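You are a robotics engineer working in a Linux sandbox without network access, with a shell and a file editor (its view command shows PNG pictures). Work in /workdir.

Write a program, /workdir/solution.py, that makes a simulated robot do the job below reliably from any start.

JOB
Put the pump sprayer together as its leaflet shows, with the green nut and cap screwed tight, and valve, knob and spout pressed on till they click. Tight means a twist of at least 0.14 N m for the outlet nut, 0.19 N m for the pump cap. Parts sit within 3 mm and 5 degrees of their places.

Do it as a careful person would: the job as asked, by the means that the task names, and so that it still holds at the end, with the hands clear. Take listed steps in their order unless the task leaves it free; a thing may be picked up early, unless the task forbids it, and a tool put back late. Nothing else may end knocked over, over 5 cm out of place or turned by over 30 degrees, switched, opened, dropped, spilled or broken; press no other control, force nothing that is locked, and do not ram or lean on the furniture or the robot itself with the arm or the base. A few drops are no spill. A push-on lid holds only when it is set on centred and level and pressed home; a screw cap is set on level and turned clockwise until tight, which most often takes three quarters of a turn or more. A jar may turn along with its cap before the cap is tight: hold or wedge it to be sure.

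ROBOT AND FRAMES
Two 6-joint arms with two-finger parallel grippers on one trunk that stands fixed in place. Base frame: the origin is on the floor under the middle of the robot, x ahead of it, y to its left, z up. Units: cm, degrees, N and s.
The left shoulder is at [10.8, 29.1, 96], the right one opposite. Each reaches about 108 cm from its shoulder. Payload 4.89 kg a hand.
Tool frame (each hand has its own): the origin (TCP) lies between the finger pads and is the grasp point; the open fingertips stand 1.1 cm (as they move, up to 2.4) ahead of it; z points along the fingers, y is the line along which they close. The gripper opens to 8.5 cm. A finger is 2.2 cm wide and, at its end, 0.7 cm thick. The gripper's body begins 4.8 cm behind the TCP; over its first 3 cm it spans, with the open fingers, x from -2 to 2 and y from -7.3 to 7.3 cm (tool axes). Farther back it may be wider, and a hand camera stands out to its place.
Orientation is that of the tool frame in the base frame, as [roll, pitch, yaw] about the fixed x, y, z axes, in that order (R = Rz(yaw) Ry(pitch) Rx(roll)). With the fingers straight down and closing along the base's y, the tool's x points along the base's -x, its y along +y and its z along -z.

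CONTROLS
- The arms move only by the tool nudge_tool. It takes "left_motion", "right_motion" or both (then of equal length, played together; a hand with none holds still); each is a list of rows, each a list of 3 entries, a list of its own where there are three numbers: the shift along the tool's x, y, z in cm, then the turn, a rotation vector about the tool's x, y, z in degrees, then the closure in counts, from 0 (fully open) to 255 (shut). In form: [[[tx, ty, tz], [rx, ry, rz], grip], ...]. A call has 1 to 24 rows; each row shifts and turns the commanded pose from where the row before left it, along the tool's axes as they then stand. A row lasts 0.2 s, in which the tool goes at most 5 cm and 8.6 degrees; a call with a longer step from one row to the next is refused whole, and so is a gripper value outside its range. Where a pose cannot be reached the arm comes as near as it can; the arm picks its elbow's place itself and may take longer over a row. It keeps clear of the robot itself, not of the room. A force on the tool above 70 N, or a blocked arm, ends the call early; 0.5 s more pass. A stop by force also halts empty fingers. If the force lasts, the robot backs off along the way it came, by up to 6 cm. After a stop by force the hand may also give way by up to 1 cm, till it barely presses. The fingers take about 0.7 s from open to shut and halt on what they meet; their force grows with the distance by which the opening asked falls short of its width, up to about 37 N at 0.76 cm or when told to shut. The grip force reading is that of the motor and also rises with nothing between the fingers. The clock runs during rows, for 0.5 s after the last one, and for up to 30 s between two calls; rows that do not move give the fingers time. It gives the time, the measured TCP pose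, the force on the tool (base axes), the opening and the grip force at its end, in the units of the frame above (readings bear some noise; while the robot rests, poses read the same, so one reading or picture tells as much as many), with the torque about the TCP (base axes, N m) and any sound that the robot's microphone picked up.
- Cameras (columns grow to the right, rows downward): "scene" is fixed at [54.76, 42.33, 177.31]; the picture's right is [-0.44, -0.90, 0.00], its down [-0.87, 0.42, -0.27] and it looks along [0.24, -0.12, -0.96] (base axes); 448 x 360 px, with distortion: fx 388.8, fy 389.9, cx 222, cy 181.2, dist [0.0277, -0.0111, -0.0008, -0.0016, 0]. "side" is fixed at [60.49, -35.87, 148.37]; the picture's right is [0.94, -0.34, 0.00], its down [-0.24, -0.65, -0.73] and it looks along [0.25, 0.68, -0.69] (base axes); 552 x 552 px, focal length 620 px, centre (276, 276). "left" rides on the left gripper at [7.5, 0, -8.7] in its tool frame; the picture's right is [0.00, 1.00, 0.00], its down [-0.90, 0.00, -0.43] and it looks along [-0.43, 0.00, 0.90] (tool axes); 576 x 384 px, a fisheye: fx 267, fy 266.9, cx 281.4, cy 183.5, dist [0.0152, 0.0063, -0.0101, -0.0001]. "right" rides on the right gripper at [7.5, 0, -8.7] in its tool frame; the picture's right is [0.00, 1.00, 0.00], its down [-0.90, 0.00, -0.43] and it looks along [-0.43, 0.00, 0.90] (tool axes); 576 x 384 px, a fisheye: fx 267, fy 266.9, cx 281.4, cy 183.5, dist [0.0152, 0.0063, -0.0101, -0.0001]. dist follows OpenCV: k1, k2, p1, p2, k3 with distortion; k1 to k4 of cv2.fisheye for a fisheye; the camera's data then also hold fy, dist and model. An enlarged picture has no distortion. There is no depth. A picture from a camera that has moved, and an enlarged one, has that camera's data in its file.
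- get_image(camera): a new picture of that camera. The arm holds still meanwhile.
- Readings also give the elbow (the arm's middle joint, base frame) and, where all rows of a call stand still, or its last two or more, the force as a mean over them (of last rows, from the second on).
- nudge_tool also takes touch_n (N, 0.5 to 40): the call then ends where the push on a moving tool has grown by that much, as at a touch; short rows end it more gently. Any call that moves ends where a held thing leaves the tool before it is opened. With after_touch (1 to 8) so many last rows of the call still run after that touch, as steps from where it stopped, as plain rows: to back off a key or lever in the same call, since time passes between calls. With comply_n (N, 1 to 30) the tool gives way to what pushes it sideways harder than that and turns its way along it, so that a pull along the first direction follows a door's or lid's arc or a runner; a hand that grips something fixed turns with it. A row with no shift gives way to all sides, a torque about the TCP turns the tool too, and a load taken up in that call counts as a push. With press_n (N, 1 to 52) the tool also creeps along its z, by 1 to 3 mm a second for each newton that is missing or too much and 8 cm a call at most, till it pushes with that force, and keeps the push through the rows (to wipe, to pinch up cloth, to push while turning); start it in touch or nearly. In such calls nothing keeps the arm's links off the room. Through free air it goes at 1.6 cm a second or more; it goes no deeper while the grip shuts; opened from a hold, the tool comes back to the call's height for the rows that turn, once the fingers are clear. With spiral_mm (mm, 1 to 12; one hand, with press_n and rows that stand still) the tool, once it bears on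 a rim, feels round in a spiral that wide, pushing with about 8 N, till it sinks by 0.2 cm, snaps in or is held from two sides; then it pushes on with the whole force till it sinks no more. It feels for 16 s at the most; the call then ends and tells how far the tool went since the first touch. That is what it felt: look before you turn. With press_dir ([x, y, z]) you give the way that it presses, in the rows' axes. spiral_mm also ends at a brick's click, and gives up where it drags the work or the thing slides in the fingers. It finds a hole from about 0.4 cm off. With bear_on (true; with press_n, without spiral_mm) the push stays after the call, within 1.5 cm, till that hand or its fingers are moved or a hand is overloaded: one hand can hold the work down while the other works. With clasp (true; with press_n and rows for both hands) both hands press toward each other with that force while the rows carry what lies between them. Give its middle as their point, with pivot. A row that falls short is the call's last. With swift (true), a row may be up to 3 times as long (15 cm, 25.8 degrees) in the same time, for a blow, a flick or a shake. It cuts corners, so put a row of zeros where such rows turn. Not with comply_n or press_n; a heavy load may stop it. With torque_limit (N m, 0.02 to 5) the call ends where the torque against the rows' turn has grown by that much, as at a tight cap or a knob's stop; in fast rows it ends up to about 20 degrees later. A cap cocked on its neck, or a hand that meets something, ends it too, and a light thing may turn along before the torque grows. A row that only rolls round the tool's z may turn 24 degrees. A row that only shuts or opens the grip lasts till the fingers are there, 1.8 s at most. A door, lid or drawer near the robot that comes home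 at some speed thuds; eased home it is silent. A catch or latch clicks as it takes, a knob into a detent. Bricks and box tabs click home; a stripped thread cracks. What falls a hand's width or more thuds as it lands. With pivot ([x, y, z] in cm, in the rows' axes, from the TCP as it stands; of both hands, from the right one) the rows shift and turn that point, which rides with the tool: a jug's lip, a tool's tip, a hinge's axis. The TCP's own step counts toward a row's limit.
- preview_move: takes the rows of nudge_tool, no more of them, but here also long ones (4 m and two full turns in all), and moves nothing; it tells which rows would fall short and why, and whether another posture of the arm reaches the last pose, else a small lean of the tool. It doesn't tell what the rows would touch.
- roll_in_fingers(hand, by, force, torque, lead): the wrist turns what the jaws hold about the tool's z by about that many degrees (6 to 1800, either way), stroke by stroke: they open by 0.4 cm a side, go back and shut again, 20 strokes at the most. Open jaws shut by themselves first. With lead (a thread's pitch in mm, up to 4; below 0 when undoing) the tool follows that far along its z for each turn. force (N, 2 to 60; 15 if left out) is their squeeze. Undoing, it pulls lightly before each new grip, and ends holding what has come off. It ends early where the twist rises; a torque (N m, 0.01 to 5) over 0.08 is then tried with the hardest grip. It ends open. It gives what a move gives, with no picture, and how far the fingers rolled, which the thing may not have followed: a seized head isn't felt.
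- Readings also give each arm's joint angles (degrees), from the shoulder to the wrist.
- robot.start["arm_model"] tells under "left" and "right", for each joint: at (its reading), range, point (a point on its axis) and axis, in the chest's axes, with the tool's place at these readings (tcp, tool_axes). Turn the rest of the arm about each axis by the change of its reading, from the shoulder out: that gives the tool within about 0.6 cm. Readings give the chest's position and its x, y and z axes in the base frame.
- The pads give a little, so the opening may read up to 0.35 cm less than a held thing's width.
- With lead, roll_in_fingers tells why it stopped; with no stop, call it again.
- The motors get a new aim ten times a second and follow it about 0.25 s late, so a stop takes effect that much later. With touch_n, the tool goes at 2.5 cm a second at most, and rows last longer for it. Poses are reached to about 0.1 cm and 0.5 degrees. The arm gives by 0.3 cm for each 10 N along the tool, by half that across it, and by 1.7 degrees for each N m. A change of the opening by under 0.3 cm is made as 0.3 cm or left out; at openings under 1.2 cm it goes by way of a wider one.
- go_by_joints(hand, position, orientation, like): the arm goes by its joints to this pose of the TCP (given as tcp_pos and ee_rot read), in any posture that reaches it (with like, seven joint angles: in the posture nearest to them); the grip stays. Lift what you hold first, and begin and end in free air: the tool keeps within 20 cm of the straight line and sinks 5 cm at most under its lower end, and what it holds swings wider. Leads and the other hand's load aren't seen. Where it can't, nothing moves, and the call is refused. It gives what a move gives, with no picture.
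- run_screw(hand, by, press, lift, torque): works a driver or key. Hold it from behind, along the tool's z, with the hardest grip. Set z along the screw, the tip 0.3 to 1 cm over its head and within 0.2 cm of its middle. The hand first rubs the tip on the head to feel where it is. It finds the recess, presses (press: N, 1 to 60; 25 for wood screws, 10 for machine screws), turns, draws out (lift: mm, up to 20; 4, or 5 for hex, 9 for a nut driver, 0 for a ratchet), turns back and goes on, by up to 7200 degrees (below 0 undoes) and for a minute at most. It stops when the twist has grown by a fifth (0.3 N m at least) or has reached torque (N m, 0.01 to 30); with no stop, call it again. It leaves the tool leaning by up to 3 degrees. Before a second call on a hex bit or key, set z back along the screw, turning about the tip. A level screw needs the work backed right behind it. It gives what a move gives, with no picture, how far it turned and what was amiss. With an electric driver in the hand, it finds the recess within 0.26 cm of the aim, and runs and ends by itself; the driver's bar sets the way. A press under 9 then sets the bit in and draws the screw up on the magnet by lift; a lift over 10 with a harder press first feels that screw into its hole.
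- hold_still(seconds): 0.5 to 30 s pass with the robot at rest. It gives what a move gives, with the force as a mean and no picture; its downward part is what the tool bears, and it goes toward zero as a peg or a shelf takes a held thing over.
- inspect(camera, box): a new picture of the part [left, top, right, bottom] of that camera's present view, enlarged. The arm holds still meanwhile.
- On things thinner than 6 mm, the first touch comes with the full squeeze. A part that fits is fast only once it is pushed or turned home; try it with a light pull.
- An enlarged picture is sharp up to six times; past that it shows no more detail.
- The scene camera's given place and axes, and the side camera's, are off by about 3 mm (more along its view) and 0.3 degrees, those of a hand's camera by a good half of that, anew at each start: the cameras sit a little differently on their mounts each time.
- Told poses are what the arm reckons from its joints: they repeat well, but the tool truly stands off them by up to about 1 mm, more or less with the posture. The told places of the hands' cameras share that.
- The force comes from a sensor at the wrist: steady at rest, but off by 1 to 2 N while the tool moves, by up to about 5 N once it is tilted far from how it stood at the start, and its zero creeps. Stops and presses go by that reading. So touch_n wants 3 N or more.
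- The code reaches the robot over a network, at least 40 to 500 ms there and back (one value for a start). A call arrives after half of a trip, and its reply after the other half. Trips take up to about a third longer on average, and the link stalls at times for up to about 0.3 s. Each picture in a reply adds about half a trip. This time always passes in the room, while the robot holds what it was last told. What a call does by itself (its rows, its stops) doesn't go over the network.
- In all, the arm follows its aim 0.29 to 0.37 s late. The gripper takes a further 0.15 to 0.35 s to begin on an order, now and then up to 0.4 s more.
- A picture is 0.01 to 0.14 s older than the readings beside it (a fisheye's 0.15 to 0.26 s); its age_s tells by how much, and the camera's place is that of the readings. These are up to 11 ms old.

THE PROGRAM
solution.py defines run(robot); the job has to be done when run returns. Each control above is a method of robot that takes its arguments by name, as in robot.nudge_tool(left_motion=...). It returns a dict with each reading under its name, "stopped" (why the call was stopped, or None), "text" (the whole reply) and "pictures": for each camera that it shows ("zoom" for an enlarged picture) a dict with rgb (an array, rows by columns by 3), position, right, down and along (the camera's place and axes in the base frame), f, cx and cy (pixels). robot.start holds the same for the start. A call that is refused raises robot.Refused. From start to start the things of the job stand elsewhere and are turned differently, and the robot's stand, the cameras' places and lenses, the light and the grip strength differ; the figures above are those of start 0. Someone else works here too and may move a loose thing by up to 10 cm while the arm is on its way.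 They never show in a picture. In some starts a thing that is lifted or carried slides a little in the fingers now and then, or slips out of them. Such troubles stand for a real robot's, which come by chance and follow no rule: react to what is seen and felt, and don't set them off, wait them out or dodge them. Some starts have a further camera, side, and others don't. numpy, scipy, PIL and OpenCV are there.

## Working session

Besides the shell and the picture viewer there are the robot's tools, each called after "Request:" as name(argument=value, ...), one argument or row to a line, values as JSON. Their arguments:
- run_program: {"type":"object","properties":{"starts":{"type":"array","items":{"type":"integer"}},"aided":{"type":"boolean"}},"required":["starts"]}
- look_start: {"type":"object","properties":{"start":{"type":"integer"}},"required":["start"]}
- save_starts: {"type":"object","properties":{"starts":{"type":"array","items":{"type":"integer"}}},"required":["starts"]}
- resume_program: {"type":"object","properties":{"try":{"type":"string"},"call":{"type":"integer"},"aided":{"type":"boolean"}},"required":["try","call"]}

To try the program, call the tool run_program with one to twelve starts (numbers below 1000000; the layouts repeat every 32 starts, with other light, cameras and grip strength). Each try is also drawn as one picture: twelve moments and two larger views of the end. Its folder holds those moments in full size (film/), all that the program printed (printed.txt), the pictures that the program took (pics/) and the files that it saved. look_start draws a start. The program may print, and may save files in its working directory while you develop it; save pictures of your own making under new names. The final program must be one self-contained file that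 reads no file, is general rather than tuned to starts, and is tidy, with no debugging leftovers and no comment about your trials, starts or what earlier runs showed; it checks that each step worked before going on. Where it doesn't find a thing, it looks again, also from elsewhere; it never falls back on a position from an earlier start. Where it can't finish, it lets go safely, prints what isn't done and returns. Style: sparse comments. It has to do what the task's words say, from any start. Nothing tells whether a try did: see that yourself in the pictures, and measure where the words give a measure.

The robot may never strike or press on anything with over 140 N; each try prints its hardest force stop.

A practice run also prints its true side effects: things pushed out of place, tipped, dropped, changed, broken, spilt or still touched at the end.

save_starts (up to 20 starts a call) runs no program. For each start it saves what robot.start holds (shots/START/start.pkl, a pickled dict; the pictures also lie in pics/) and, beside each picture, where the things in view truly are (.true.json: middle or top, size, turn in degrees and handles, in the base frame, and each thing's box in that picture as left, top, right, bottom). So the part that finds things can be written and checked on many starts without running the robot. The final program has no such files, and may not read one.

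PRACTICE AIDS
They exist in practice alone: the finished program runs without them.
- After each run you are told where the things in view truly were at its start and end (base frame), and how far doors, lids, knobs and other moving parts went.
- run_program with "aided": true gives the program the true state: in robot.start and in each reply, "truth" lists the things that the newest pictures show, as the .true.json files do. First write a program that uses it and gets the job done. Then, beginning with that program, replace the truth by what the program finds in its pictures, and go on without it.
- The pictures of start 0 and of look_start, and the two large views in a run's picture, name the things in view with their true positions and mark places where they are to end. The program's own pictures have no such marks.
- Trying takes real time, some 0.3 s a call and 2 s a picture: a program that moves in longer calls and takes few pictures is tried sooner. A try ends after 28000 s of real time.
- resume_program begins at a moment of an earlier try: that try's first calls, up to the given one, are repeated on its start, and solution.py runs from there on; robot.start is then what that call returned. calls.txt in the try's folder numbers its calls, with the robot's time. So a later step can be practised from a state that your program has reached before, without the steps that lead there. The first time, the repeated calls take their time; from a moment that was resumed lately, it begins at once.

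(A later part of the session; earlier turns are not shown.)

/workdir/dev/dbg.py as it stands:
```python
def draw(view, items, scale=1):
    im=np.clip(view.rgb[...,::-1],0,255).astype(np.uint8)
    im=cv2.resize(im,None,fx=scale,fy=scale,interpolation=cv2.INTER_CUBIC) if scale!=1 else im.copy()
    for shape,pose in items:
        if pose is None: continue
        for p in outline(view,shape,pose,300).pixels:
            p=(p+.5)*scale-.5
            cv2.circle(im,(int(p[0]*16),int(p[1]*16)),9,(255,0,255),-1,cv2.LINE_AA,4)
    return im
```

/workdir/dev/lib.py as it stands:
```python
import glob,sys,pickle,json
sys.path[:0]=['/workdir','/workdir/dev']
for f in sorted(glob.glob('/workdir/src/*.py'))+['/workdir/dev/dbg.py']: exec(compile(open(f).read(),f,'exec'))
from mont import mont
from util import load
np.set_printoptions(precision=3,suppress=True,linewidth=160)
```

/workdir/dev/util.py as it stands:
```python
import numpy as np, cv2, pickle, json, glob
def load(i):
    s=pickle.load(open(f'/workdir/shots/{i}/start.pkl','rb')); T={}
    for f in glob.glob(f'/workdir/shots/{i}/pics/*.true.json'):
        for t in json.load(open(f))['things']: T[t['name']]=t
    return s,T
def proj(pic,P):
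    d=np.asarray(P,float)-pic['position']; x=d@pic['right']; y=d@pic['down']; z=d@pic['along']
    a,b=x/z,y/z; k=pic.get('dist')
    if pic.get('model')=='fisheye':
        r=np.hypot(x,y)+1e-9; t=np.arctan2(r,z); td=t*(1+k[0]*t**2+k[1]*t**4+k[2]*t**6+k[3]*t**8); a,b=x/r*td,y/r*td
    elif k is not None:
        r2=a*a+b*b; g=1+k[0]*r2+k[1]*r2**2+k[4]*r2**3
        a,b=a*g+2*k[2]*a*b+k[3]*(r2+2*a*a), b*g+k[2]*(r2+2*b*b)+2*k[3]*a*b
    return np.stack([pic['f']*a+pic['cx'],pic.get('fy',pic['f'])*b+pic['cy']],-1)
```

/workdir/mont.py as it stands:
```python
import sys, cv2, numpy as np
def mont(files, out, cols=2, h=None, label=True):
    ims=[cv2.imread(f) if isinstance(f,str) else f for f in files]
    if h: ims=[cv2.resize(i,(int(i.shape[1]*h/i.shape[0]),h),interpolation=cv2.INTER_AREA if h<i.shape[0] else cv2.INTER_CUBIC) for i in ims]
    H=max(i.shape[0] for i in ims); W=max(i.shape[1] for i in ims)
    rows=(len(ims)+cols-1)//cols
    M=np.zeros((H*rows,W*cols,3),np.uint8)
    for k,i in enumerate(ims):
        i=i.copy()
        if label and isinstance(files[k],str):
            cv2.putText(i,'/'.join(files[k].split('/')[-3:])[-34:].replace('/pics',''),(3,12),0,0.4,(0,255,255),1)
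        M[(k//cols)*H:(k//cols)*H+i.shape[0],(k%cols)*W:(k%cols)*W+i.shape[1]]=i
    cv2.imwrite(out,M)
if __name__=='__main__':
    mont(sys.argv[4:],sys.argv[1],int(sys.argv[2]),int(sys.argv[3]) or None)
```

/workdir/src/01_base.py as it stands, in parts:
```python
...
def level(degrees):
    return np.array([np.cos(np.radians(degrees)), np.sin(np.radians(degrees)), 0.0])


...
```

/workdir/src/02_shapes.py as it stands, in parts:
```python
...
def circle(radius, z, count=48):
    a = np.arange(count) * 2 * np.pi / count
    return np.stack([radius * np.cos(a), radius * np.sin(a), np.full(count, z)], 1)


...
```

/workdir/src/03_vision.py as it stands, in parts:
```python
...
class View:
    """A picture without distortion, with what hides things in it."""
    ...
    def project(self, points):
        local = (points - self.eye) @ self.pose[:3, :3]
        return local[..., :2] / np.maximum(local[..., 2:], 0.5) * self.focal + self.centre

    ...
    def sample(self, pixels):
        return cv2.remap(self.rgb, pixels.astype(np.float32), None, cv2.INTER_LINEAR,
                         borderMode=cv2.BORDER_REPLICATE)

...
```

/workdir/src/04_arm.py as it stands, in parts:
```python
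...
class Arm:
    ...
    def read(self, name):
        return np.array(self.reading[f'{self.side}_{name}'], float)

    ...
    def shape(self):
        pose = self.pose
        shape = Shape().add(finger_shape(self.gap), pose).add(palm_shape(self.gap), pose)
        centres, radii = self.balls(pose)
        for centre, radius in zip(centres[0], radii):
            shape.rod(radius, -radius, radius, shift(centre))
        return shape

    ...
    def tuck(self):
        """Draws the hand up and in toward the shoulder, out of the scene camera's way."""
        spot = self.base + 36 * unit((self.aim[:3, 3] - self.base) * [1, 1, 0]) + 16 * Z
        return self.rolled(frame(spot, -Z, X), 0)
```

Request:
run_program(
  starts=[0,1,2,3,4,5,6,7],
  aided=true,
)

```text
start 0: the program ran to its end; ended at 5 s after 11 calls; force stops 0; side effects: none; picture: runs/007_start0/film.png
truly, at the start (base frame, cm): sprayer tank middle [88.3, 36.9, 78.5], turned -37.0 degrees; suction tube middle [84.8, 54.0, 79.1], turned -95.0 degrees; sealing ring middle [90.1, 6.8, 72.4], turned -141.0 degrees; pump barrel middle [89.3, 59.3, 76.9], turned 7.0 degrees; pump plunger middle [91.2, 53.5, 80.0], turned -95.0 degrees; outlet nut middle [103.5, 4.9, 73.4], turned -76.0 degrees; safety valve middle [70.6, 39.6, 73.2], turned -138.0 degrees; pump cap middle [67.0, 5.2, 73.5], turned 177.0 degrees; pump knob middle [77.6, 12.4, 73.5], turned -14.0 degrees; spray spout middle [69.6, 56.9, 72.9], turned -61.0 degrees
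truly, at the end (base frame, cm): sprayer tank middle [88.3, 36.9, 78.5], turned -37.0 degrees; suction tube middle [84.8, 54.0, 79.1], turned -95.0 degrees; sealing ring middle [90.1, 6.8, 72.4], turned -141.0 degrees; pump barrel middle [89.3, 59.3, 76.9], turned 7.0 degrees; pump plunger middle [91.2, 53.5, 80.0], turned -95.0 degrees; outlet nut middle [103.5, 4.9, 73.4], turned -76.0 degrees; safety valve middle [70.6, 39.6, 73.2], turned -138.0 degrees; pump cap middle [67.0, 5.2, 73.5], turned 177.0 degrees; pump knob middle [77.6, 12.4, 73.5], turned -14.0 degrees; spray spout middle [69.6, 56.9, 72.9], turned -61.0 degrees
None [ 42.   41.3 112. ]
None [ 33.6 -19.  111.9]
2.82 times; it has an f, cx and cy of its own (358, 448, 3)

start 1: the program ran to its end; ended at 5 s after 11 calls; force stops 0; side effects: none; picture: runs/007_start1/film.png
truly, at the start (base frame, cm): sprayer tank middle [81.9, 31.2, 78.5], turned -176.0 degrees; suction tube middle [72.3, 44.9, 79.1], turned -64.0 degrees; sealing ring middle [61.2, 9.1, 72.4], turned 44.0 degrees; pump barrel middle [78.8, 53.6, 76.9], turned -47.0 degrees; pump plunger middle [78.2, 47.7, 80.0], turned -64.0 degrees; outlet nut middle [79.4, -2.3, 73.4], turned -157.0 degrees; safety valve middle [57.7, 35.9, 73.2], turned 19.0 degrees; pump cap middle [83.7, 19.4, 73.5], turned 163.0 degrees; pump knob middle [59.6, 18.4, 73.5], turned -111.0 degrees; spray spout middle [66.6, -1.2, 72.9], turned -151.0 degrees; spout rest middle [67.2, 19.3, 73.2], turned -90.0 degrees
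truly, at the end (base frame, cm): sprayer tank middle [81.9, 31.2, 78.5], turned -176.0 degrees; suction tube middle [72.3, 44.9, 79.1], turned -64.0 degrees; sealing ring middle [61.2, 9.1, 72.4], turned 44.0 degrees; pump barrel middle [78.8, 53.6, 76.9], turned -47.0 degrees; pump plunger middle [78.2, 47.7, 80.0], turned -64.0 degrees; outlet nut middle [79.4, -2.3, 73.4], turned -157.0 degrees; safety valve middle [57.7, 35.9, 73.2], turned 19.0 degrees; pump cap middle [83.7, 19.4, 73.5], turned 163.0 degrees; pump knob middle [59.6, 18.4, 73.5], turned -111.0 degrees; spray spout middle [66.6, -1.2, 72.9], turned -151.0 degrees
None [ 41.9  40.  112. ]
None [ 34.9 -20.4 112. ]
2.81 times; it has an f, cx and cy of its own (358, 448, 3)

start 2: the program ran to its end; ended at 5 s after 11 calls; force stops 0; side effects: none; picture: runs/007_start2/film.png
truly, at the start (base frame, cm): sprayer tank middle [74.7, 37.8, 78.5], turned -97.0 degrees; suction tube middle [63.2, 55.0, 79.1], turned -90.0 degrees; sealing ring middle [77.0, 10.2, 72.4], turned -95.0 degrees; pump barrel middle [65.4, 63.2, 76.9], turned -178.0 degrees; pump plunger middle [69.7, 55.0, 80.0], turned -90.0 degrees; outlet nut middle [56.9, 19.8, 73.4], turned 48.0 degrees; safety valve middle [88.2, 39.6, 73.2], turned 89.0 degrees; pump cap middle [71.2, 21.5, 73.5], turned -100.0 degrees; pump knob middle [84.7, 21.9, 73.5], turned -77.0 degrees; spray spout middle [65.2, 5.3, 72.9], turned 39.0 degrees; parts block middle [69.5, 55.0, 75.7], turned -90.0 degrees; spout rest middle [62.2, 29.3, 73.2], turned -90.0 degrees
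truly, at the end (base frame, cm): sprayer tank middle [74.7, 37.8, 78.5], turned -97.0 degrees; suction tube middle [63.2, 55.0, 79.1], turned -90.0 degrees; sealing ring middle [77.0, 10.2, 72.4], turned -95.0 degrees; pump barrel middle [65.4, 63.2, 76.9], turned -178.0 degrees; pump plunger middle [69.7, 55.0, 80.0], turned -90.0 degrees; outlet nut middle [56.9, 19.8, 73.4], turned 48.0 degrees; safety valve middle [88.2, 39.6, 73.2], turned 89.0 degrees; pump cap middle [71.2, 21.5, 73.5], turned -100.0 degrees; pump knob middle [84.7, 21.9, 73.5], turned -77.0 degrees; spray spout middle [65.2, 5.3, 72.9], turned 39.0 degrees
None [ 40.8  51.1 111.9]
None [ 33.  -18.2 111.9]
2.82 times; it has an f, cx and cy of its own (358, 448, 3)

start 3: the program ran to its end; ended at 5 s after 11 calls; force stops 0; side effects: none; picture: runs/007_start3/film.png
truly, at the start (base frame, cm): sprayer tank middle [80.7, 30.5, 78.5], turned -35.0 degrees; suction tube middle [79.8, 46.2, 79.1], turned -83.0 degrees; sealing ring middle [64.8, 29.3, 72.4], turned -8.0 degrees; pump barrel middle [62.6, 37.8, 76.9], turned 131.0 degrees; pump plunger middle [86.3, 47.0, 80.0], turned -83.0 degrees; outlet nut middle [83.4, 9.5, 73.4], turned -68.0 degrees; safety valve middle [85.2, 0.4, 73.2], turned -161.0 degrees; pump cap middle [66.1, 4.9, 73.5], turned -134.0 degrees; pump knob middle [65.5, -3.3, 73.5], turned 126.0 degrees; spray spout middle [74.7, 5.7, 72.9], turned -67.0 degrees; spout rest middle [72.2, 19.3, 73.2], turned -90.0 degrees
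truly, at the end (base frame, cm): sprayer tank middle [80.7, 30.5, 78.5], turned -35.0 degrees; suction tube middle [79.8, 46.2, 79.1], turned -83.0 degrees; sealing ring middle [64.8, 29.3, 72.4], turned -8.0 degrees; pump barrel middle [62.6, 37.8, 76.9], turned 131.0 degrees; pump plunger middle [86.3, 47.0, 80.0], turned -83.0 degrees; outlet nut middle [83.4, 9.5, 73.4], turned -68.0 degrees; safety valve middle [85.2, 0.4, 73.2], turned -161.0 degrees; pump cap middle [66.1, 4.9, 73.5], turned -134.0 degrees; pump knob middle [65.5, -3.3, 73.5], turned 126.0 degrees; spray spout middle [74.7, 5.7, 72.9], turned -67.0 degrees
None [ 41.2  34.8 112. ]
None [ 34.2 -19.5 112. ]
2.82 times; it has an f, cx and cy of its own (358, 448, 3)

start 4: the program ran to its end; ended at 6 s after 11 calls; force stops 0; side effects: none; picture: runs/007_start4/film.png
truly, at the start (base frame, cm): sprayer tank middle [72.5, -36.3, 78.5], turned -74.0 degrees; suction tube middle [77.5, -19.8, 79.1], turned -131.0 degrees; sealing ring middle [46.1, -42.1, 72.4], turned 5.0 degrees; pump barrel middle [94.1, -32.3, 76.9], turned -47.0 degrees; pump plunger middle [82.4, -24.1, 80.0], turned -131.0 degrees; outlet nut middle [54.8, -62.1, 73.4], turned 40.0 degrees; safety valve middle [66.7, -57.7, 73.2], turned -132.0 degrees; pump cap middle [60.5, -24.8, 73.5], turned 165.0 degrees; pump knob middle [63.0, -50.8, 73.5], turned -155.0 degrees; spray spout middle [54.5, -47.8, 72.9], turned 90.0 degrees
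truly, at the end (base frame, cm): sprayer tank middle [72.5, -36.3, 78.5], turned -74.0 degrees; suction tube middle [77.5, -19.8, 79.1], turned -131.0 degrees; sealing ring middle [46.1, -42.1, 72.4], turned 5.0 degrees; pump barrel middle [94.1, -32.3, 76.9], turned -47.0 degrees; pump plunger middle [82.4, -24.1, 80.0], turned -131.0 degrees; outlet nut middle [54.8, -62.1, 73.4], turned 40.0 degrees; safety valve middle [66.7, -57.7, 73.2], turned -132.0 degrees; pump cap middle [60.5, -24.8, 73.5], turned 165.0 degrees; pump knob middle [63.0, -50.8, 73.5], turned -155.0 degrees; spray spout middle [54.5, -47.8, 72.9], turned 90.0 degrees; spout rest middle [57.6, -37.4, 73.2], turned -135.0 degrees
None [ 28.6  14.  112. ]
None [ 41.1 -50.  112. ]
2.82 times; it has an f, cx and cy of its own (358, 448, 3)

start 5: the program ran to its end; ended at 10 s after 11 calls; force stops 0; side effects: none; picture: runs/007_start5/film.png
truly, at the start (base frame, cm): sprayer tank middle [75.5, 26.1, 78.5], turned -98.0 degrees; suction tube middle [62.7, 44.1, 79.1], turned -84.0 degrees; sealing ring middle [58.9, 31.6, 72.4], turned -27.0 degrees; pump barrel middle [65.2, 53.1, 76.9], turned -10.0 degrees; pump plunger middle [69.1, 44.8, 80.0], turned -84.0 degrees; outlet nut middle [80.0, 10.2, 73.4], turned 107.0 degrees; safety valve middle [52.3, 14.4, 73.2], turned -162.0 degrees; pump cap middle [54.1, 43.3, 73.5], turned 162.0 degrees; pump knob middle [87.0, 51.0, 73.5], turned -125.0 degrees; spray spout middle [63.2, -0.1, 72.9], turned -92.0 degrees; spout rest middle [62.2, 19.3, 73.2], turned -90.0 degrees; parts block middle [68.9, 44.8, 75.7], turned -84.0 degrees
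truly, at the end (base frame, cm): sprayer tank middle [75.5, 26.1, 78.5], turned -98.0 degrees; suction tube middle [62.7, 44.1, 79.1], turned -84.0 degrees; sealing ring middle [58.9, 31.6, 72.4], turned -27.0 degrees; pump barrel middle [65.2, 53.1, 76.9], turned -10.0 degrees; pump plunger middle [69.1, 44.8, 80.0], turned -84.0 degrees; outlet nut middle [80.0, 10.2, 73.4], turned 107.0 degrees; safety valve middle [52.3, 14.4, 73.2], turned -162.0 degrees; pump cap middle [54.1, 43.3, 73.5], turned 162.0 degrees; pump knob middle [87.0, 51.0, 73.5], turned -125.0 degrees; spray spout middle [63.2, -0.1, 72.9], turned -92.0 degrees; parts block middle [68.9, 44.8, 75.7], turned -84.0 degrees
None [ 42.   42.6 112. ]
None [ 32.6 -17.7 112. ]
2.82 times; it has an f, cx and cy of its own (358, 448, 3)

start 6: the program ran to its end; ended at 5 s after 11 calls; force stops 0; side effects: none; picture: runs/007_start6/film.png
truly, at the start (base frame, cm): sprayer tank middle [75.7, 30.5, 78.5], turned -35.0 degrees; suction tube middle [74.2, 49.8, 79.1], turned -108.0 degrees; sealing ring middle [58.6, 31.2, 72.4], turned 93.0 degrees; pump barrel middle [59.6, 26.0, 76.9], turned 23.0 degrees; pump plunger middle [80.4, 47.8, 80.0], turned -108.0 degrees; outlet nut middle [70.8, -2.6, 73.4], turned -116.0 degrees; safety valve middle [85.7, 4.7, 73.2], turned 4.0 degrees; pump cap middle [64.3, 9.7, 73.5], turned 20.0 degrees; pump knob middle [89.9, 13.2, 73.5], turned 77.0 degrees; spray spout middle [60.0, 36.0, 72.9], turned 67.0 degrees; spout rest middle [67.2, 19.3, 73.2], turned -90.0 degrees
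truly, at the end (base frame, cm): sprayer tank middle [75.7, 30.5, 78.5], turned -35.0 degrees; suction tube middle [74.2, 49.8, 79.1], turned -108.0 degrees; sealing ring middle [58.6, 31.2, 72.4], turned 93.0 degrees; pump barrel middle [59.6, 26.0, 76.9], turned 23.0 degrees; pump plunger middle [80.4, 47.8, 80.0], turned -108.0 degrees; outlet nut middle [70.8, -2.6, 73.4], turned -116.0 degrees; safety valve middle [85.7, 4.7, 73.2], turned 4.0 degrees; pump cap middle [64.3, 9.7, 73.5], turned 20.0 degrees; pump knob middle [89.9, 13.2, 73.5], turned 77.0 degrees; spray spout middle [60.0, 36.0, 72.9], turned 67.0 degrees
None [ 41.8  45.4 112. ]
None [ 34.3 -19.8 112. ]
2.82 times; it has an f, cx and cy of its own (358, 448, 3)

start 7: the program ran to its end; ended at 4 s after 11 calls; force stops 0; side effects: none; picture: runs/007_start7/film.png
truly, at the start (base frame, cm): sprayer tank middle [82.5, 33.4, 78.5], turned -2.0 degrees; suction tube middle [69.2, 47.4, 79.1], turned -94.0 degrees; sealing ring middle [94.8, 4.4, 72.4], turned 3.0 degrees; pump barrel middle [93.1, 51.0, 76.9], turned 144.0 degrees; pump plunger middle [75.6, 46.9, 80.0], turned -94.0 degrees; outlet nut middle [68.1, 32.3, 73.4], turned 51.0 degrees; safety valve middle [64.2, 12.3, 73.2], turned -89.0 degrees; pump cap middle [76.7, -3.1, 73.5], turned -101.0 degrees; pump knob middle [89.2, 11.8, 73.5], turned -116.0 degrees; spray spout middle [72.2, 3.9, 72.9], turned 9.0 degrees; parts block middle [75.4, 46.9, 75.7], turned -94.0 degrees
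truly, at the end (base frame, cm): sprayer tank middle [82.5, 33.4, 78.5], turned -2.0 degrees; suction tube middle [69.2, 47.4, 79.1], turned -94.0 degrees; sealing ring middle [94.8, 4.4, 72.4], turned 3.0 degrees; pump barrel middle [93.1, 51.0, 76.9], turned 144.0 degrees; pump plunger middle [75.6, 46.9, 80.0], turned -94.0 degrees; outlet nut middle [68.1, 32.3, 73.4], turned 51.0 degrees; safety valve middle [64.2, 12.3, 73.2], turned -89.0 degrees; pump cap middle [76.7, -3.1, 73.5], turned -101.0 degrees; pump knob middle [89.2, 11.8, 73.5], turned -116.0 degrees; spray spout middle [72.2, 3.9, 72.9], turned 9.0 degrees
None [ 41.8  38.9 112. ]
None [ 36.5 -22.9 112. ]
2.82 times; it has an f, cx and cy of its own (358, 448, 3)
```

Request:
run_program(
  starts=[8,9,10,11,12,13,14,15],
  aided=true,
)

```text
start 8: the program ran to its end; ended at 5 s after 11 calls; force stops 0; side effects: none; picture: runs/008_start8/film.png
truly, at the start (base frame, cm): sprayer tank middle [83.3, 43.7, 78.5], turned -21.0 degrees; suction tube middle [70.1, 58.2, 79.1], turned -79.0 degrees; sealing ring middle [79.8, 8.7, 72.4], turned -6.0 degrees; pump barrel middle [64.9, 44.3, 76.9], turned -150.0 degrees; pump plunger middle [76.4, 59.5, 80.0], turned -79.0 degrees; outlet nut middle [62.8, 11.7, 73.4], turned -7.0 degrees; safety valve middle [85.6, 26.4, 73.2], turned 175.0 degrees; pump cap middle [64.5, 29.8, 73.5], turned 96.0 degrees; pump knob middle [76.9, 16.4, 73.5], turned 87.0 degrees; spray spout middle [62.5, 19.7, 72.9], turned 50.0 degrees; parts block middle [76.2, 59.5, 75.7], turned -79.0 degrees
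truly, at the end (base frame, cm): sprayer tank middle [83.3, 43.7, 78.5], turned -21.0 degrees; suction tube middle [70.1, 58.2, 79.1], turned -79.0 degrees; sealing ring middle [79.8, 8.7, 72.4], turned -6.0 degrees; pump barrel middle [64.9, 44.3, 76.9], turned -150.0 degrees; pump plunger middle [76.4, 59.5, 80.0], turned -79.0 degrees; outlet nut middle [62.8, 11.7, 73.4], turned -7.0 degrees; safety valve middle [85.6, 26.4, 73.2], turned 175.0 degrees; pump cap middle [64.5, 29.8, 73.5], turned 96.0 degrees; pump knob middle [76.9, 16.4, 73.5], turned 87.0 degrees; spray spout middle [62.5, 19.7, 72.9], turned 50.0 degrees
None [ 41.3  48.8 112. ]
None [ 34.7 -20.4 111.9]
2.81 times; it has an f, cx and cy of its own (358, 448, 3)

start 9: the program ran to its end; ended at 10 s after 11 calls; force stops 0; side effects: none; picture: runs/008_start9/film.png
truly, at the start (base frame, cm): sprayer tank middle [80.4, 34.0, 78.5], turned -41.0 degrees; suction tube middle [63.0, 51.3, 79.1], turned -73.0 degrees; sealing ring middle [88.7, 4.7, 72.4], turned -7.0 degrees; pump barrel middle [87.5, 54.3, 76.9], turned -110.0 degrees; pump plunger middle [69.2, 53.3, 80.0], turned -73.0 degrees; outlet nut middle [66.6, 16.1, 73.4], turned 39.0 degrees; safety valve middle [59.6, 26.7, 73.2], turned -89.0 degrees; pump cap middle [72.6, 5.3, 73.5], turned 100.0 degrees; pump knob middle [78.6, 17.6, 73.5], turned 165.0 degrees; spray spout middle [56.7, 35.0, 72.9], turned -61.0 degrees; parts block middle [69.0, 53.2, 75.7], turned -73.0 degrees; spout rest middle [67.2, 24.3, 73.2], turned -90.0 degrees
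truly, at the end (base frame, cm): sprayer tank middle [80.4, 34.0, 78.5], turned -41.0 degrees; suction tube middle [63.0, 51.3, 79.1], turned -73.0 degrees; sealing ring middle [88.7, 4.7, 72.4], turned -7.0 degrees; pump barrel middle [87.5, 54.3, 76.9], turned -110.0 degrees; pump plunger middle [69.2, 53.3, 80.0], turned -73.0 degrees; outlet nut middle [66.6, 16.1, 73.4], turned 39.0 degrees; safety valve middle [59.6, 26.7, 73.2], turned -89.0 degrees; pump cap middle [72.6, 5.3, 73.5], turned 100.0 degrees; pump knob middle [78.6, 17.6, 73.5], turned 165.0 degrees; spray spout middle [56.7, 35.0, 72.9], turned -61.0 degrees
None [ 41.3  48.8 112. ]
None [ 33.3 -18.5 112. ]
2.82 times; it has an f, cx and cy of its own (358, 448, 3)

start 10: the program ran to its end; ended at 4 s after 11 calls; force stops 0; side effects: none; picture: runs/008_start10/film.png
truly, at the start (base frame, cm): sprayer tank middle [91.6, 38.2, 78.5], turned 3.0 degrees; suction tube middle [84.1, 53.9, 79.1], turned -83.0 degrees; sealing ring middle [84.9, 4.8, 72.4], turned 121.0 degrees; pump barrel middle [98.5, 17.3, 76.9], turned 158.0 degrees; pump plunger middle [90.6, 54.7, 80.0], turned -83.0 degrees; outlet nut middle [106.5, 11.0, 73.4], turned -160.0 degrees; safety valve middle [76.9, 39.5, 73.2], turned -59.0 degrees; pump cap middle [81.4, 13.1, 73.5], turned 91.0 degrees; pump knob middle [71.8, 23.4, 73.5], turned 69.0 degrees; spray spout middle [98.8, 7.8, 72.9], turned 123.0 degrees
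truly, at the end (base frame, cm): sprayer tank middle [91.6, 38.2, 78.5], turned 3.0 degrees; suction tube middle [84.1, 53.9, 79.1], turned -83.0 degrees; sealing ring middle [84.9, 4.8, 72.4], turned 121.0 degrees; pump barrel middle [98.5, 17.3, 76.9], turned 158.0 degrees; pump plunger middle [90.6, 54.7, 80.0], turned -83.0 degrees; outlet nut middle [106.5, 11.0, 73.4], turned -160.0 degrees; safety valve middle [76.9, 39.5, 73.2], turned -59.0 degrees; pump cap middle [81.4, 13.1, 73.5], turned 91.0 degrees; pump knob middle [71.8, 23.4, 73.5], turned 69.0 degrees; spray spout middle [98.8, 7.8, 72.9], turned 123.0 degrees
None [ 42.   40.9 112. ]
None [ 30.9 -16.1 112. ]
2.81 times; it has an f, cx and cy of its own (358, 448, 3)

start 11: the program ran to its end; ended at 6 s after 11 calls; force stops 0; side effects: none; picture: runs/008_start11/film.png
truly, at the start (base frame, cm): sprayer tank middle [75.7, 40.5, 78.5], turned -35.0 degrees; suction tube middle [65.3, 56.4, 79.1], turned -93.0 degrees; sealing ring middle [58.7, 20.7, 72.4], turned 12.0 degrees; pump barrel middle [89.1, 55.3, 76.9], turned -58.0 degrees; pump plunger middle [71.8, 56.1, 80.0], turned -93.0 degrees; outlet nut middle [79.6, 8.1, 73.4], turned -46.0 degrees; safety valve middle [75.5, 19.7, 73.2], turned 36.0 degrees; pump cap middle [87.9, 16.2, 73.5], turned -59.0 degrees; pump knob middle [82.0, 25.4, 73.5], turned 125.0 degrees; spray spout middle [61.8, 37.7, 72.9], turned -99.0 degrees; carton leaflet middle [73.1, -40.8, 85.3], turned 90.0 degrees; parts block middle [71.6, 56.1, 75.7], turned -93.0 degrees; spout rest middle [67.2, 29.3, 73.2], turned -90.0 degrees
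truly, at the end (base frame, cm): sprayer tank middle [75.7, 40.5, 78.5], turned -35.0 degrees; suction tube middle [65.3, 56.4, 79.1], turned -93.0 degrees; sealing ring middle [58.7, 20.7, 72.4], turned 12.0 degrees; pump barrel middle [89.1, 55.3, 76.9], turned -58.0 degrees; pump plunger middle [71.8, 56.1, 80.0], turned -93.0 degrees; outlet nut middle [79.6, 8.1, 73.4], turned -46.0 degrees; safety valve middle [75.5, 19.7, 73.2], turned 36.0 degrees; pump cap middle [87.9, 16.2, 73.5], turned -59.0 degrees; pump knob middle [82.0, 25.4, 73.5], turned 125.0 degrees; spray spout middle [61.8, 37.7, 72.9], turned -99.0 degrees
None [ 41.8  46.  112. ]
None [ 41.9 -45.4 112. ]
2.82 times; it has an f, cx and cy of its own (358, 448, 3)

start 12: the program ran to its end; ended at 6 s after 11 calls; force stops 0; side effects: none; picture: runs/008_start12/film.png
truly, at the start (base frame, cm): sprayer tank middle [88.0, 34.8, 78.5], turned 81.0 degrees; suction tube middle [73.2, 51.0, 79.1], turned -62.0 degrees; sealing ring middle [81.8, 7.1, 72.4], turned -59.0 degrees; pump barrel middle [85.7, 20.0, 76.9], turned -36.0 degrees; pump plunger middle [78.9, 54.1, 80.0], turned -62.0 degrees; outlet nut middle [64.5, 21.0, 73.4], turned -169.0 degrees; safety valve middle [71.6, 5.9, 73.2], turned -18.0 degrees; pump cap middle [72.5, 16.1, 73.5], turned 81.0 degrees; pump knob middle [64.3, 44.2, 73.5], turned -3.0 degrees; spray spout middle [81.6, 6.6, 73.5], turned 153.0 degrees; parts block middle [78.7, 54.0, 75.7], turned -62.0 degrees
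truly, at the end (base frame, cm): sprayer tank middle [88.0, 34.8, 78.5], turned 81.0 degrees; suction tube middle [73.2, 51.0, 79.1], turned -62.0 degrees; sealing ring middle [81.8, 7.1, 72.4], turned -59.0 degrees; pump barrel middle [85.7, 20.0, 76.9], turned -36.0 degrees; pump plunger middle [78.9, 54.1, 80.0], turned -62.0 degrees; outlet nut middle [64.5, 21.0, 73.4], turned -169.0 degrees; safety valve middle [71.6, 5.9, 73.2], turned -18.0 degrees; pump cap middle [72.5, 16.1, 73.5], turned 81.0 degrees; pump knob middle [64.3, 44.2, 73.5], turned -3.0 degrees; spray spout middle [81.6, 6.6, 73.5], turned 153.0 degrees
None [ 41.5  47.9 111.9]
None [ 34.5 -20.2 111.9]
2.81 times; it has an f, cx and cy of its own (358, 448, 3)

start 13: the program ran to its end; ended at 6 s after 11 calls; force stops 0; side effects: none; picture: runs/008_start13/film.png
truly, at the start (base frame, cm): sprayer tank middle [84.5, 27.1, 78.5], turned -94.0 degrees; suction tube middle [71.8, 50.3, 79.1], turned -92.0 degrees; sealing ring middle [67.1, 8.8, 72.4], turned -175.0 degrees; pump barrel middle [70.6, 55.6, 76.9], turned -111.0 degrees; pump plunger middle [78.3, 50.0, 80.0], turned -92.0 degrees; outlet nut middle [91.1, 11.3, 73.4], turned -84.0 degrees; safety valve middle [94.0, 2.6, 73.2], turned -148.0 degrees; pump cap middle [62.7, 37.6, 73.5], turned -96.0 degrees; pump knob middle [78.0, 10.3, 73.5], turned 109.0 degrees; spray spout middle [63.1, 23.9, 72.9], turned 24.0 degrees; parts block middle [78.1, 50.0, 75.7], turned -92.0 degrees; spout rest middle [72.2, 24.3, 73.2], turned -90.0 degrees
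truly, at the end (base frame, cm): sprayer tank middle [84.5, 27.1, 78.5], turned -94.0 degrees; suction tube middle [71.8, 50.3, 79.1], turned -92.0 degrees; sealing ring middle [67.1, 8.8, 72.4], turned -175.0 degrees; pump barrel middle [70.6, 55.6, 76.9], turned -111.0 degrees; pump plunger middle [78.3, 50.0, 80.0], turned -92.0 degrees; outlet nut middle [91.1, 11.3, 73.4], turned -84.0 degrees; safety valve middle [94.0, 2.6, 73.2], turned -148.0 degrees; pump cap middle [62.7, 37.6, 73.5], turned -96.0 degrees; pump knob middle [78.0, 10.3, 73.5], turned 109.0 degrees; spray spout middle [63.1, 23.9, 72.9], turned 24.0 degrees
None [ 42.   43.5 112. ]
None [ 34.6 -20.1 111.9]
2.82 times; it has an f, cx and cy of its own (358, 448, 3)

start 14: the program ran to its end; ended at 5 s after 11 calls; force stops 0; side effects: none; picture: runs/008_start14/film.png
truly, at the start (base frame, cm): sprayer tank middle [72.2, -20.1, 78.5], turned -65.0 degrees; suction tube middle [74.1, 3.8, 79.1], turned -154.0 degrees; sealing ring middle [70.5, -39.4, 72.4], turned -49.0 degrees; pump barrel middle [85.9, -8.4, 76.9], turned -37.0 degrees; pump plunger middle [77.0, -2.1, 80.0], turned -154.0 degrees; outlet nut middle [57.9, -55.3, 73.4], turned -48.0 degrees; safety valve middle [49.2, -23.8, 73.2], turned 28.0 degrees; pump cap middle [56.5, -11.9, 73.5], turned -149.0 degrees; pump knob middle [62.2, -31.1, 73.5], turned 171.0 degrees; spray spout middle [59.2, -41.3, 72.9], turned 150.0 degrees; spout rest middle [57.6, -23.3, 73.2], turned -135.0 degrees
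truly, at the end (base frame, cm): sprayer tank middle [72.2, -20.1, 78.5], turned -65.0 degrees; suction tube middle [74.1, 3.8, 79.1], turned -154.0 degrees; sealing ring middle [70.5, -39.4, 72.4], turned -49.0 degrees; pump barrel middle [85.9, -8.4, 76.9], turned -37.0 degrees; pump plunger middle [77.0, -2.1, 80.0], turned -154.0 degrees; outlet nut middle [57.9, -55.3, 73.4], turned -48.0 degrees; safety valve middle [49.2, -23.8, 73.2], turned 28.0 degrees; pump cap middle [56.5, -11.9, 73.5], turned -149.0 degrees; pump knob middle [62.2, -31.1, 73.5], turned 171.0 degrees; spray spout middle [59.2, -41.3, 72.9], turned 150.0 degrees
None [ 31.6  16.6 112. ]
None [ 42.  -41.9 112. ]
2.82 times; it has an f, cx and cy of its own (358, 448, 3)

start 15: the program ran to its end; ended at 6 s after 11 calls; force stops 0; side effects: none; picture: runs/008_start15/film.png
truly, at the start (base frame, cm): sprayer tank middle [73.9, 35.4, 78.5], turned 3.0 degrees; suction tube middle [62.4, 48.9, 79.1], turned -88.0 degrees; sealing ring middle [78.5, 18.9, 72.4], turned -157.0 degrees; pump barrel middle [74.8, 56.5, 76.9], turned 25.0 degrees; pump plunger middle [68.9, 49.1, 80.0], turned -88.0 degrees; outlet nut middle [87.4, 7.5, 73.4], turned 63.0 degrees; safety valve middle [59.2, 20.5, 73.2], turned 147.0 degrees; pump cap middle [62.2, 11.8, 73.5], turned -39.0 degrees; pump knob middle [76.5, 8.0, 73.5], turned -155.0 degrees; spray spout middle [75.7, 22.1, 72.7], turned 40.0 degrees; parts block middle [68.7, 49.1, 75.7], turned -88.0 degrees; spout rest middle [67.2, 24.3, 73.2], turned -90.0 degrees
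truly, at the end (base frame, cm): sprayer tank middle [73.9, 35.4, 78.5], turned 3.0 degrees; suction tube middle [62.4, 48.9, 79.1], turned -88.0 degrees; sealing ring middle [78.5, 18.9, 72.4], turned -157.0 degrees; pump barrel middle [74.8, 56.5, 76.9], turned 25.0 degrees; pump plunger middle [68.9, 49.1, 80.0], turned -88.0 degrees; outlet nut middle [87.4, 7.5, 73.4], turned 63.0 degrees; safety valve middle [59.2, 20.5, 73.2], turned 147.0 degrees; pump cap middle [62.2, 11.8, 73.5], turned -39.0 degrees; pump knob middle [76.5, 8.0, 73.5], turned -155.0 degrees; spray spout middle [75.7, 22.1, 72.7], turned 40.0 degrees; parts block middle [68.7, 49.1, 75.7], turned -88.0 degrees
None [ 41.7  46.2 112. ]
None [ 32.7 -17.8 111.9]
2.82 times; it has an f, cx and cy of its own (358, 448, 3)
```

```bash
cd /workdir && ls runs runs/007_start0 runs/007_start0/pics | head -70
```

```text
runs:
001_start0
003_start8
004_start8
005_start8
006_start8
007_start0
007_start1
007_start2
007_start3
007_start4
007_start5
007_start6
007_start7
008_start10
008_start11
008_start12
008_start13
008_start14
008_start15
008_start8
008_start9

runs/007_start0:
calls.txt
film
film.png
pics
printed.txt
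solution.py
survey.pkl

runs/007_start0/pics:
000_left.json
000_left.png
000_right.json
000_right.png
000_scene.json
000_scene.png
000_side.json
000_side.png
003_zoom.json
003_zoom.png
004_zoom.json
004_zoom.png
005_zoom.json
005_zoom.png
006_zoom.json
006_zoom.png
007_zoom.json
007_zoom.png
008_zoom.json
008_zoom.png
009_zoom.json
009_zoom.png
010_zoom.json
010_zoom.png
011_zoom.json
011_zoom.png
```

```bash
cd /workdir && cat > dev/pano.py <<'E'
def stitch(tiles):
    f=tiles[0]['f']
    low=np.min([(-t['cx']*f/t['f'],-t['cy']*f/t['f']) for t in tiles],0)
    high=np.max([((t['rgb'].shape[1]-1-t['cx'])*f/t['f'],(t['rgb'].shape[0]-1-t['cy'])*f/t['f']) for t in tiles],0)
    w,h=(high-low).astype(int)
    canvas=np.zeros((h,w,3),np.uint8)
    for t in tiles:
        k=f/t['f']
        cv2.warpAffine(t['rgb'],np.array([[k,0,-k*t['cx']-low[0]],[0,k,-k*t['cy']-low[1]]]),(w,h),canvas,borderMode=cv2.BORDER_TRANSPARENT)
    return dict(tiles[0],rgb=canvas,cx=-low[0],cy=-low[1])
def pano(i):
    d=pickle.load(open(glob.glob(f'/workdir/runs/00[78]_start{i}/survey.pkl')[0],'rb'))
    T={t['name'].split()[-1] if 'carton' not in t['name'] else 'carton':t for r in [d['start']]+d['tiles'] for t in r.get('truth',[])}
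    return stitch([r['pictures']['zoom'] for r in d['tiles']]),T,d
E
python3 - <<'E'
exec(open('/workdir/dev/lib.py').read()); exec(open('/workdir/dev/pano.py').read())
ims=[]
for i in range(16):
    p,T,d=pano(i)
    if i in(5,11): ims.append(p['rgb'][...,::-1])
    print(i,p['rgb'].shape,[(k,T[k]['centre'],T[k]['yaw'],T[k]['size']) for k in ('leaflet','rest') if k in T])
print([(round(r['pictures']['zoom']['f']),r['pictures']['zoom']['rgb'].shape[:2]) for r in d['tiles']])
mont(ims,'tmp/a.png',2,800)
E
```

```text
0 (1010, 1257, 3) []
1 (1008, 1256, 3) [('rest', [67.2, 19.3, 73.2], -90.0, [5.6, 5.6, 2.4])]
2 (1009, 1257, 3) [('rest', [62.2, 29.3, 73.2], -90.0, [5.6, 5.6, 2.4])]
3 (1009, 1257, 3) [('rest', [72.2, 19.3, 73.2], -90.0, [5.6, 5.6, 2.4])]
4 (1009, 1256, 3) [('rest', [57.6, -37.4, 73.2], -135.0, [5.6, 5.6, 2.4])]
5 (1009, 1256, 3) [('rest', [62.2, 19.3, 73.2], -90.0, [5.6, 5.6, 2.4])]
6 (1010, 1257, 3) [('rest', [67.2, 19.3, 73.2], -90.0, [5.6, 5.6, 2.4])]
7 (1010, 1257, 3) []
8 (1009, 1256, 3) []
9 (1010, 1257, 3) [('rest', [67.2, 24.3, 73.2], -90.0, [5.6, 5.6, 2.4])]
10 (1009, 1256, 3) []
11 (1009, 1257, 3) [('rest', [67.2, 29.3, 73.2], -90.0, [5.6, 5.6, 2.4])]
12 (1009, 1256, 3) []
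13 (1010, 1257, 3) [('rest', [72.2, 24.3, 73.2], -90.0, [5.6, 5.6, 2.4])]
14 (1009, 1256, 3) [('rest', [57.6, -23.3, 73.2], -135.0, [5.6, 5.6, 2.4])]
15 (1009, 1256, 3) [('rest', [67.2, 24.3, 73.2], -90.0, [5.6, 5.6, 2.4])]
[(1060, (358, 448)), (1052, (358, 448)), (1058, (358, 448)), (1056, (358, 448)), (1052, (358, 448)), (1055, (358, 448)), (1058, (358, 448)), (1052, (358, 448)), (1058, (358, 448))]
```

View /workdir/tmp/a.png

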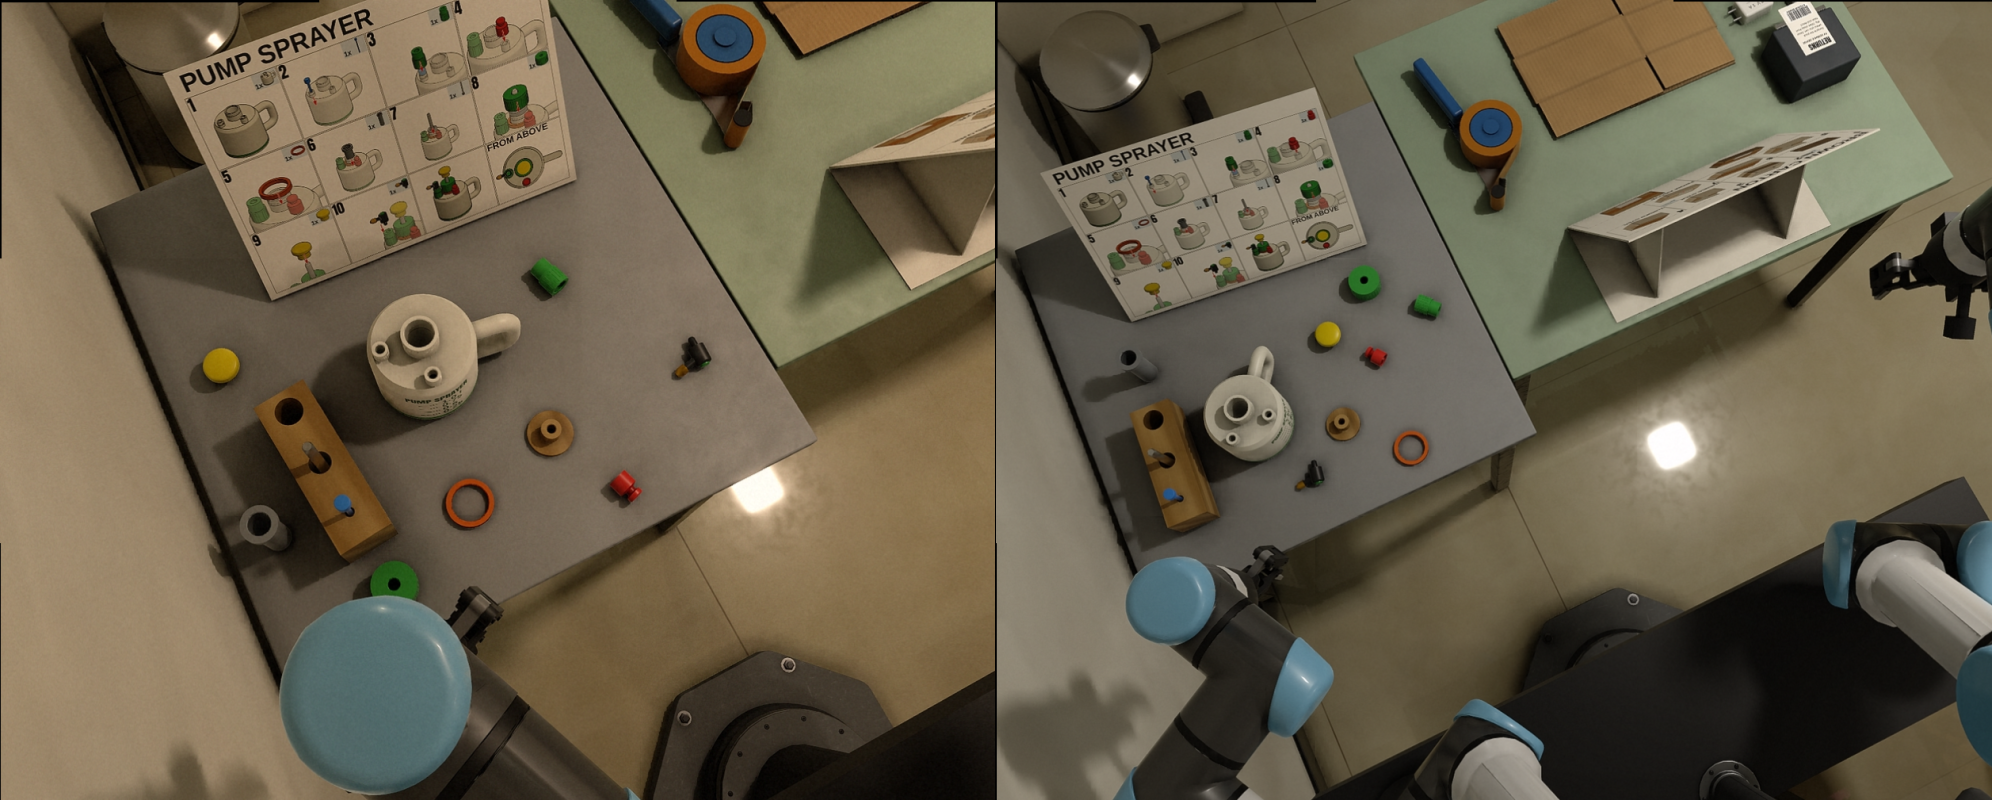

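```bash
cd /workdir && sed -i 's/spot = self.base + 36 \*/spot = self.base + 29 */' src/04_arm.py && cat > tmp/s1.py <<'E'
exec(open('/workdir/dev/lib.py').read()); exec(open('/workdir/dev/pano.py').read())
ims=[]
for i in range(16):
    p,T,d=pano(i); v=View(p)
    c=np.array(T['tank']['centre'])-3*level(T['tank']['yaw']); c[2]=72
    pts=c+np.vstack([circle(r,0) for r in (12,15,18,21)])
    col=np.median(v.sample(v.project(pts)[None])[0],0); w=col/col.mean()
    v=View(p,w)
    hsv=cv2.cvtColor(cv2.GaussianBlur(v.rgb,(0,0),1.5),cv2.COLOR_RGB2HSV)
    print(i,col,w)
    if i in (0,4,5,10,13,14): ims.append(cv2.applyColorMap(np.clip(hsv[...,1]*255/.5,0,255).astype(np.uint8),cv2.COLORMAP_TURBO))
mont(ims,'tmp/a.png',3,480)
E
python3 tmp/s1.py
```

```text
0 [90.245 79.05  67.661] [1.143 1.001 0.857]
1 [108.983 104.891  90.835] [1.073 1.033 0.894]
2 [98.902 97.041 88.371] [1.044 1.024 0.932]
3 [83.559 79.047 73.883] [1.06  1.003 0.937]
4 [91.197 89.584 82.707] [1.038 1.02  0.942]
5 [104.854  86.548  70.016] [1.203 0.993 0.803]
6 [97.725 89.162 79.217] [1.102 1.005 0.893]
7 [105.992  97.525  85.047] [1.102 1.014 0.884]
8 [89.289 85.205 79.059] [1.056 1.008 0.935]
9 [95.519 92.4   86.   ] [1.046 1.012 0.942]
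10 [96.461 89.152 78.777] [1.095 1.012 0.894]
11 [92.536 86.007 77.798] [1.083 1.007 0.91 ]
12 [93.966 91.108 81.761] [1.056 1.024 0.919]
13 [92.412 93.242 85.098] [1.024 1.033 0.943]
14 [78.464 74.168 63.234] [1.09  1.031 0.879]
15 [106.294  99.729  93.967] [1.063 0.997 0.94 ]
```

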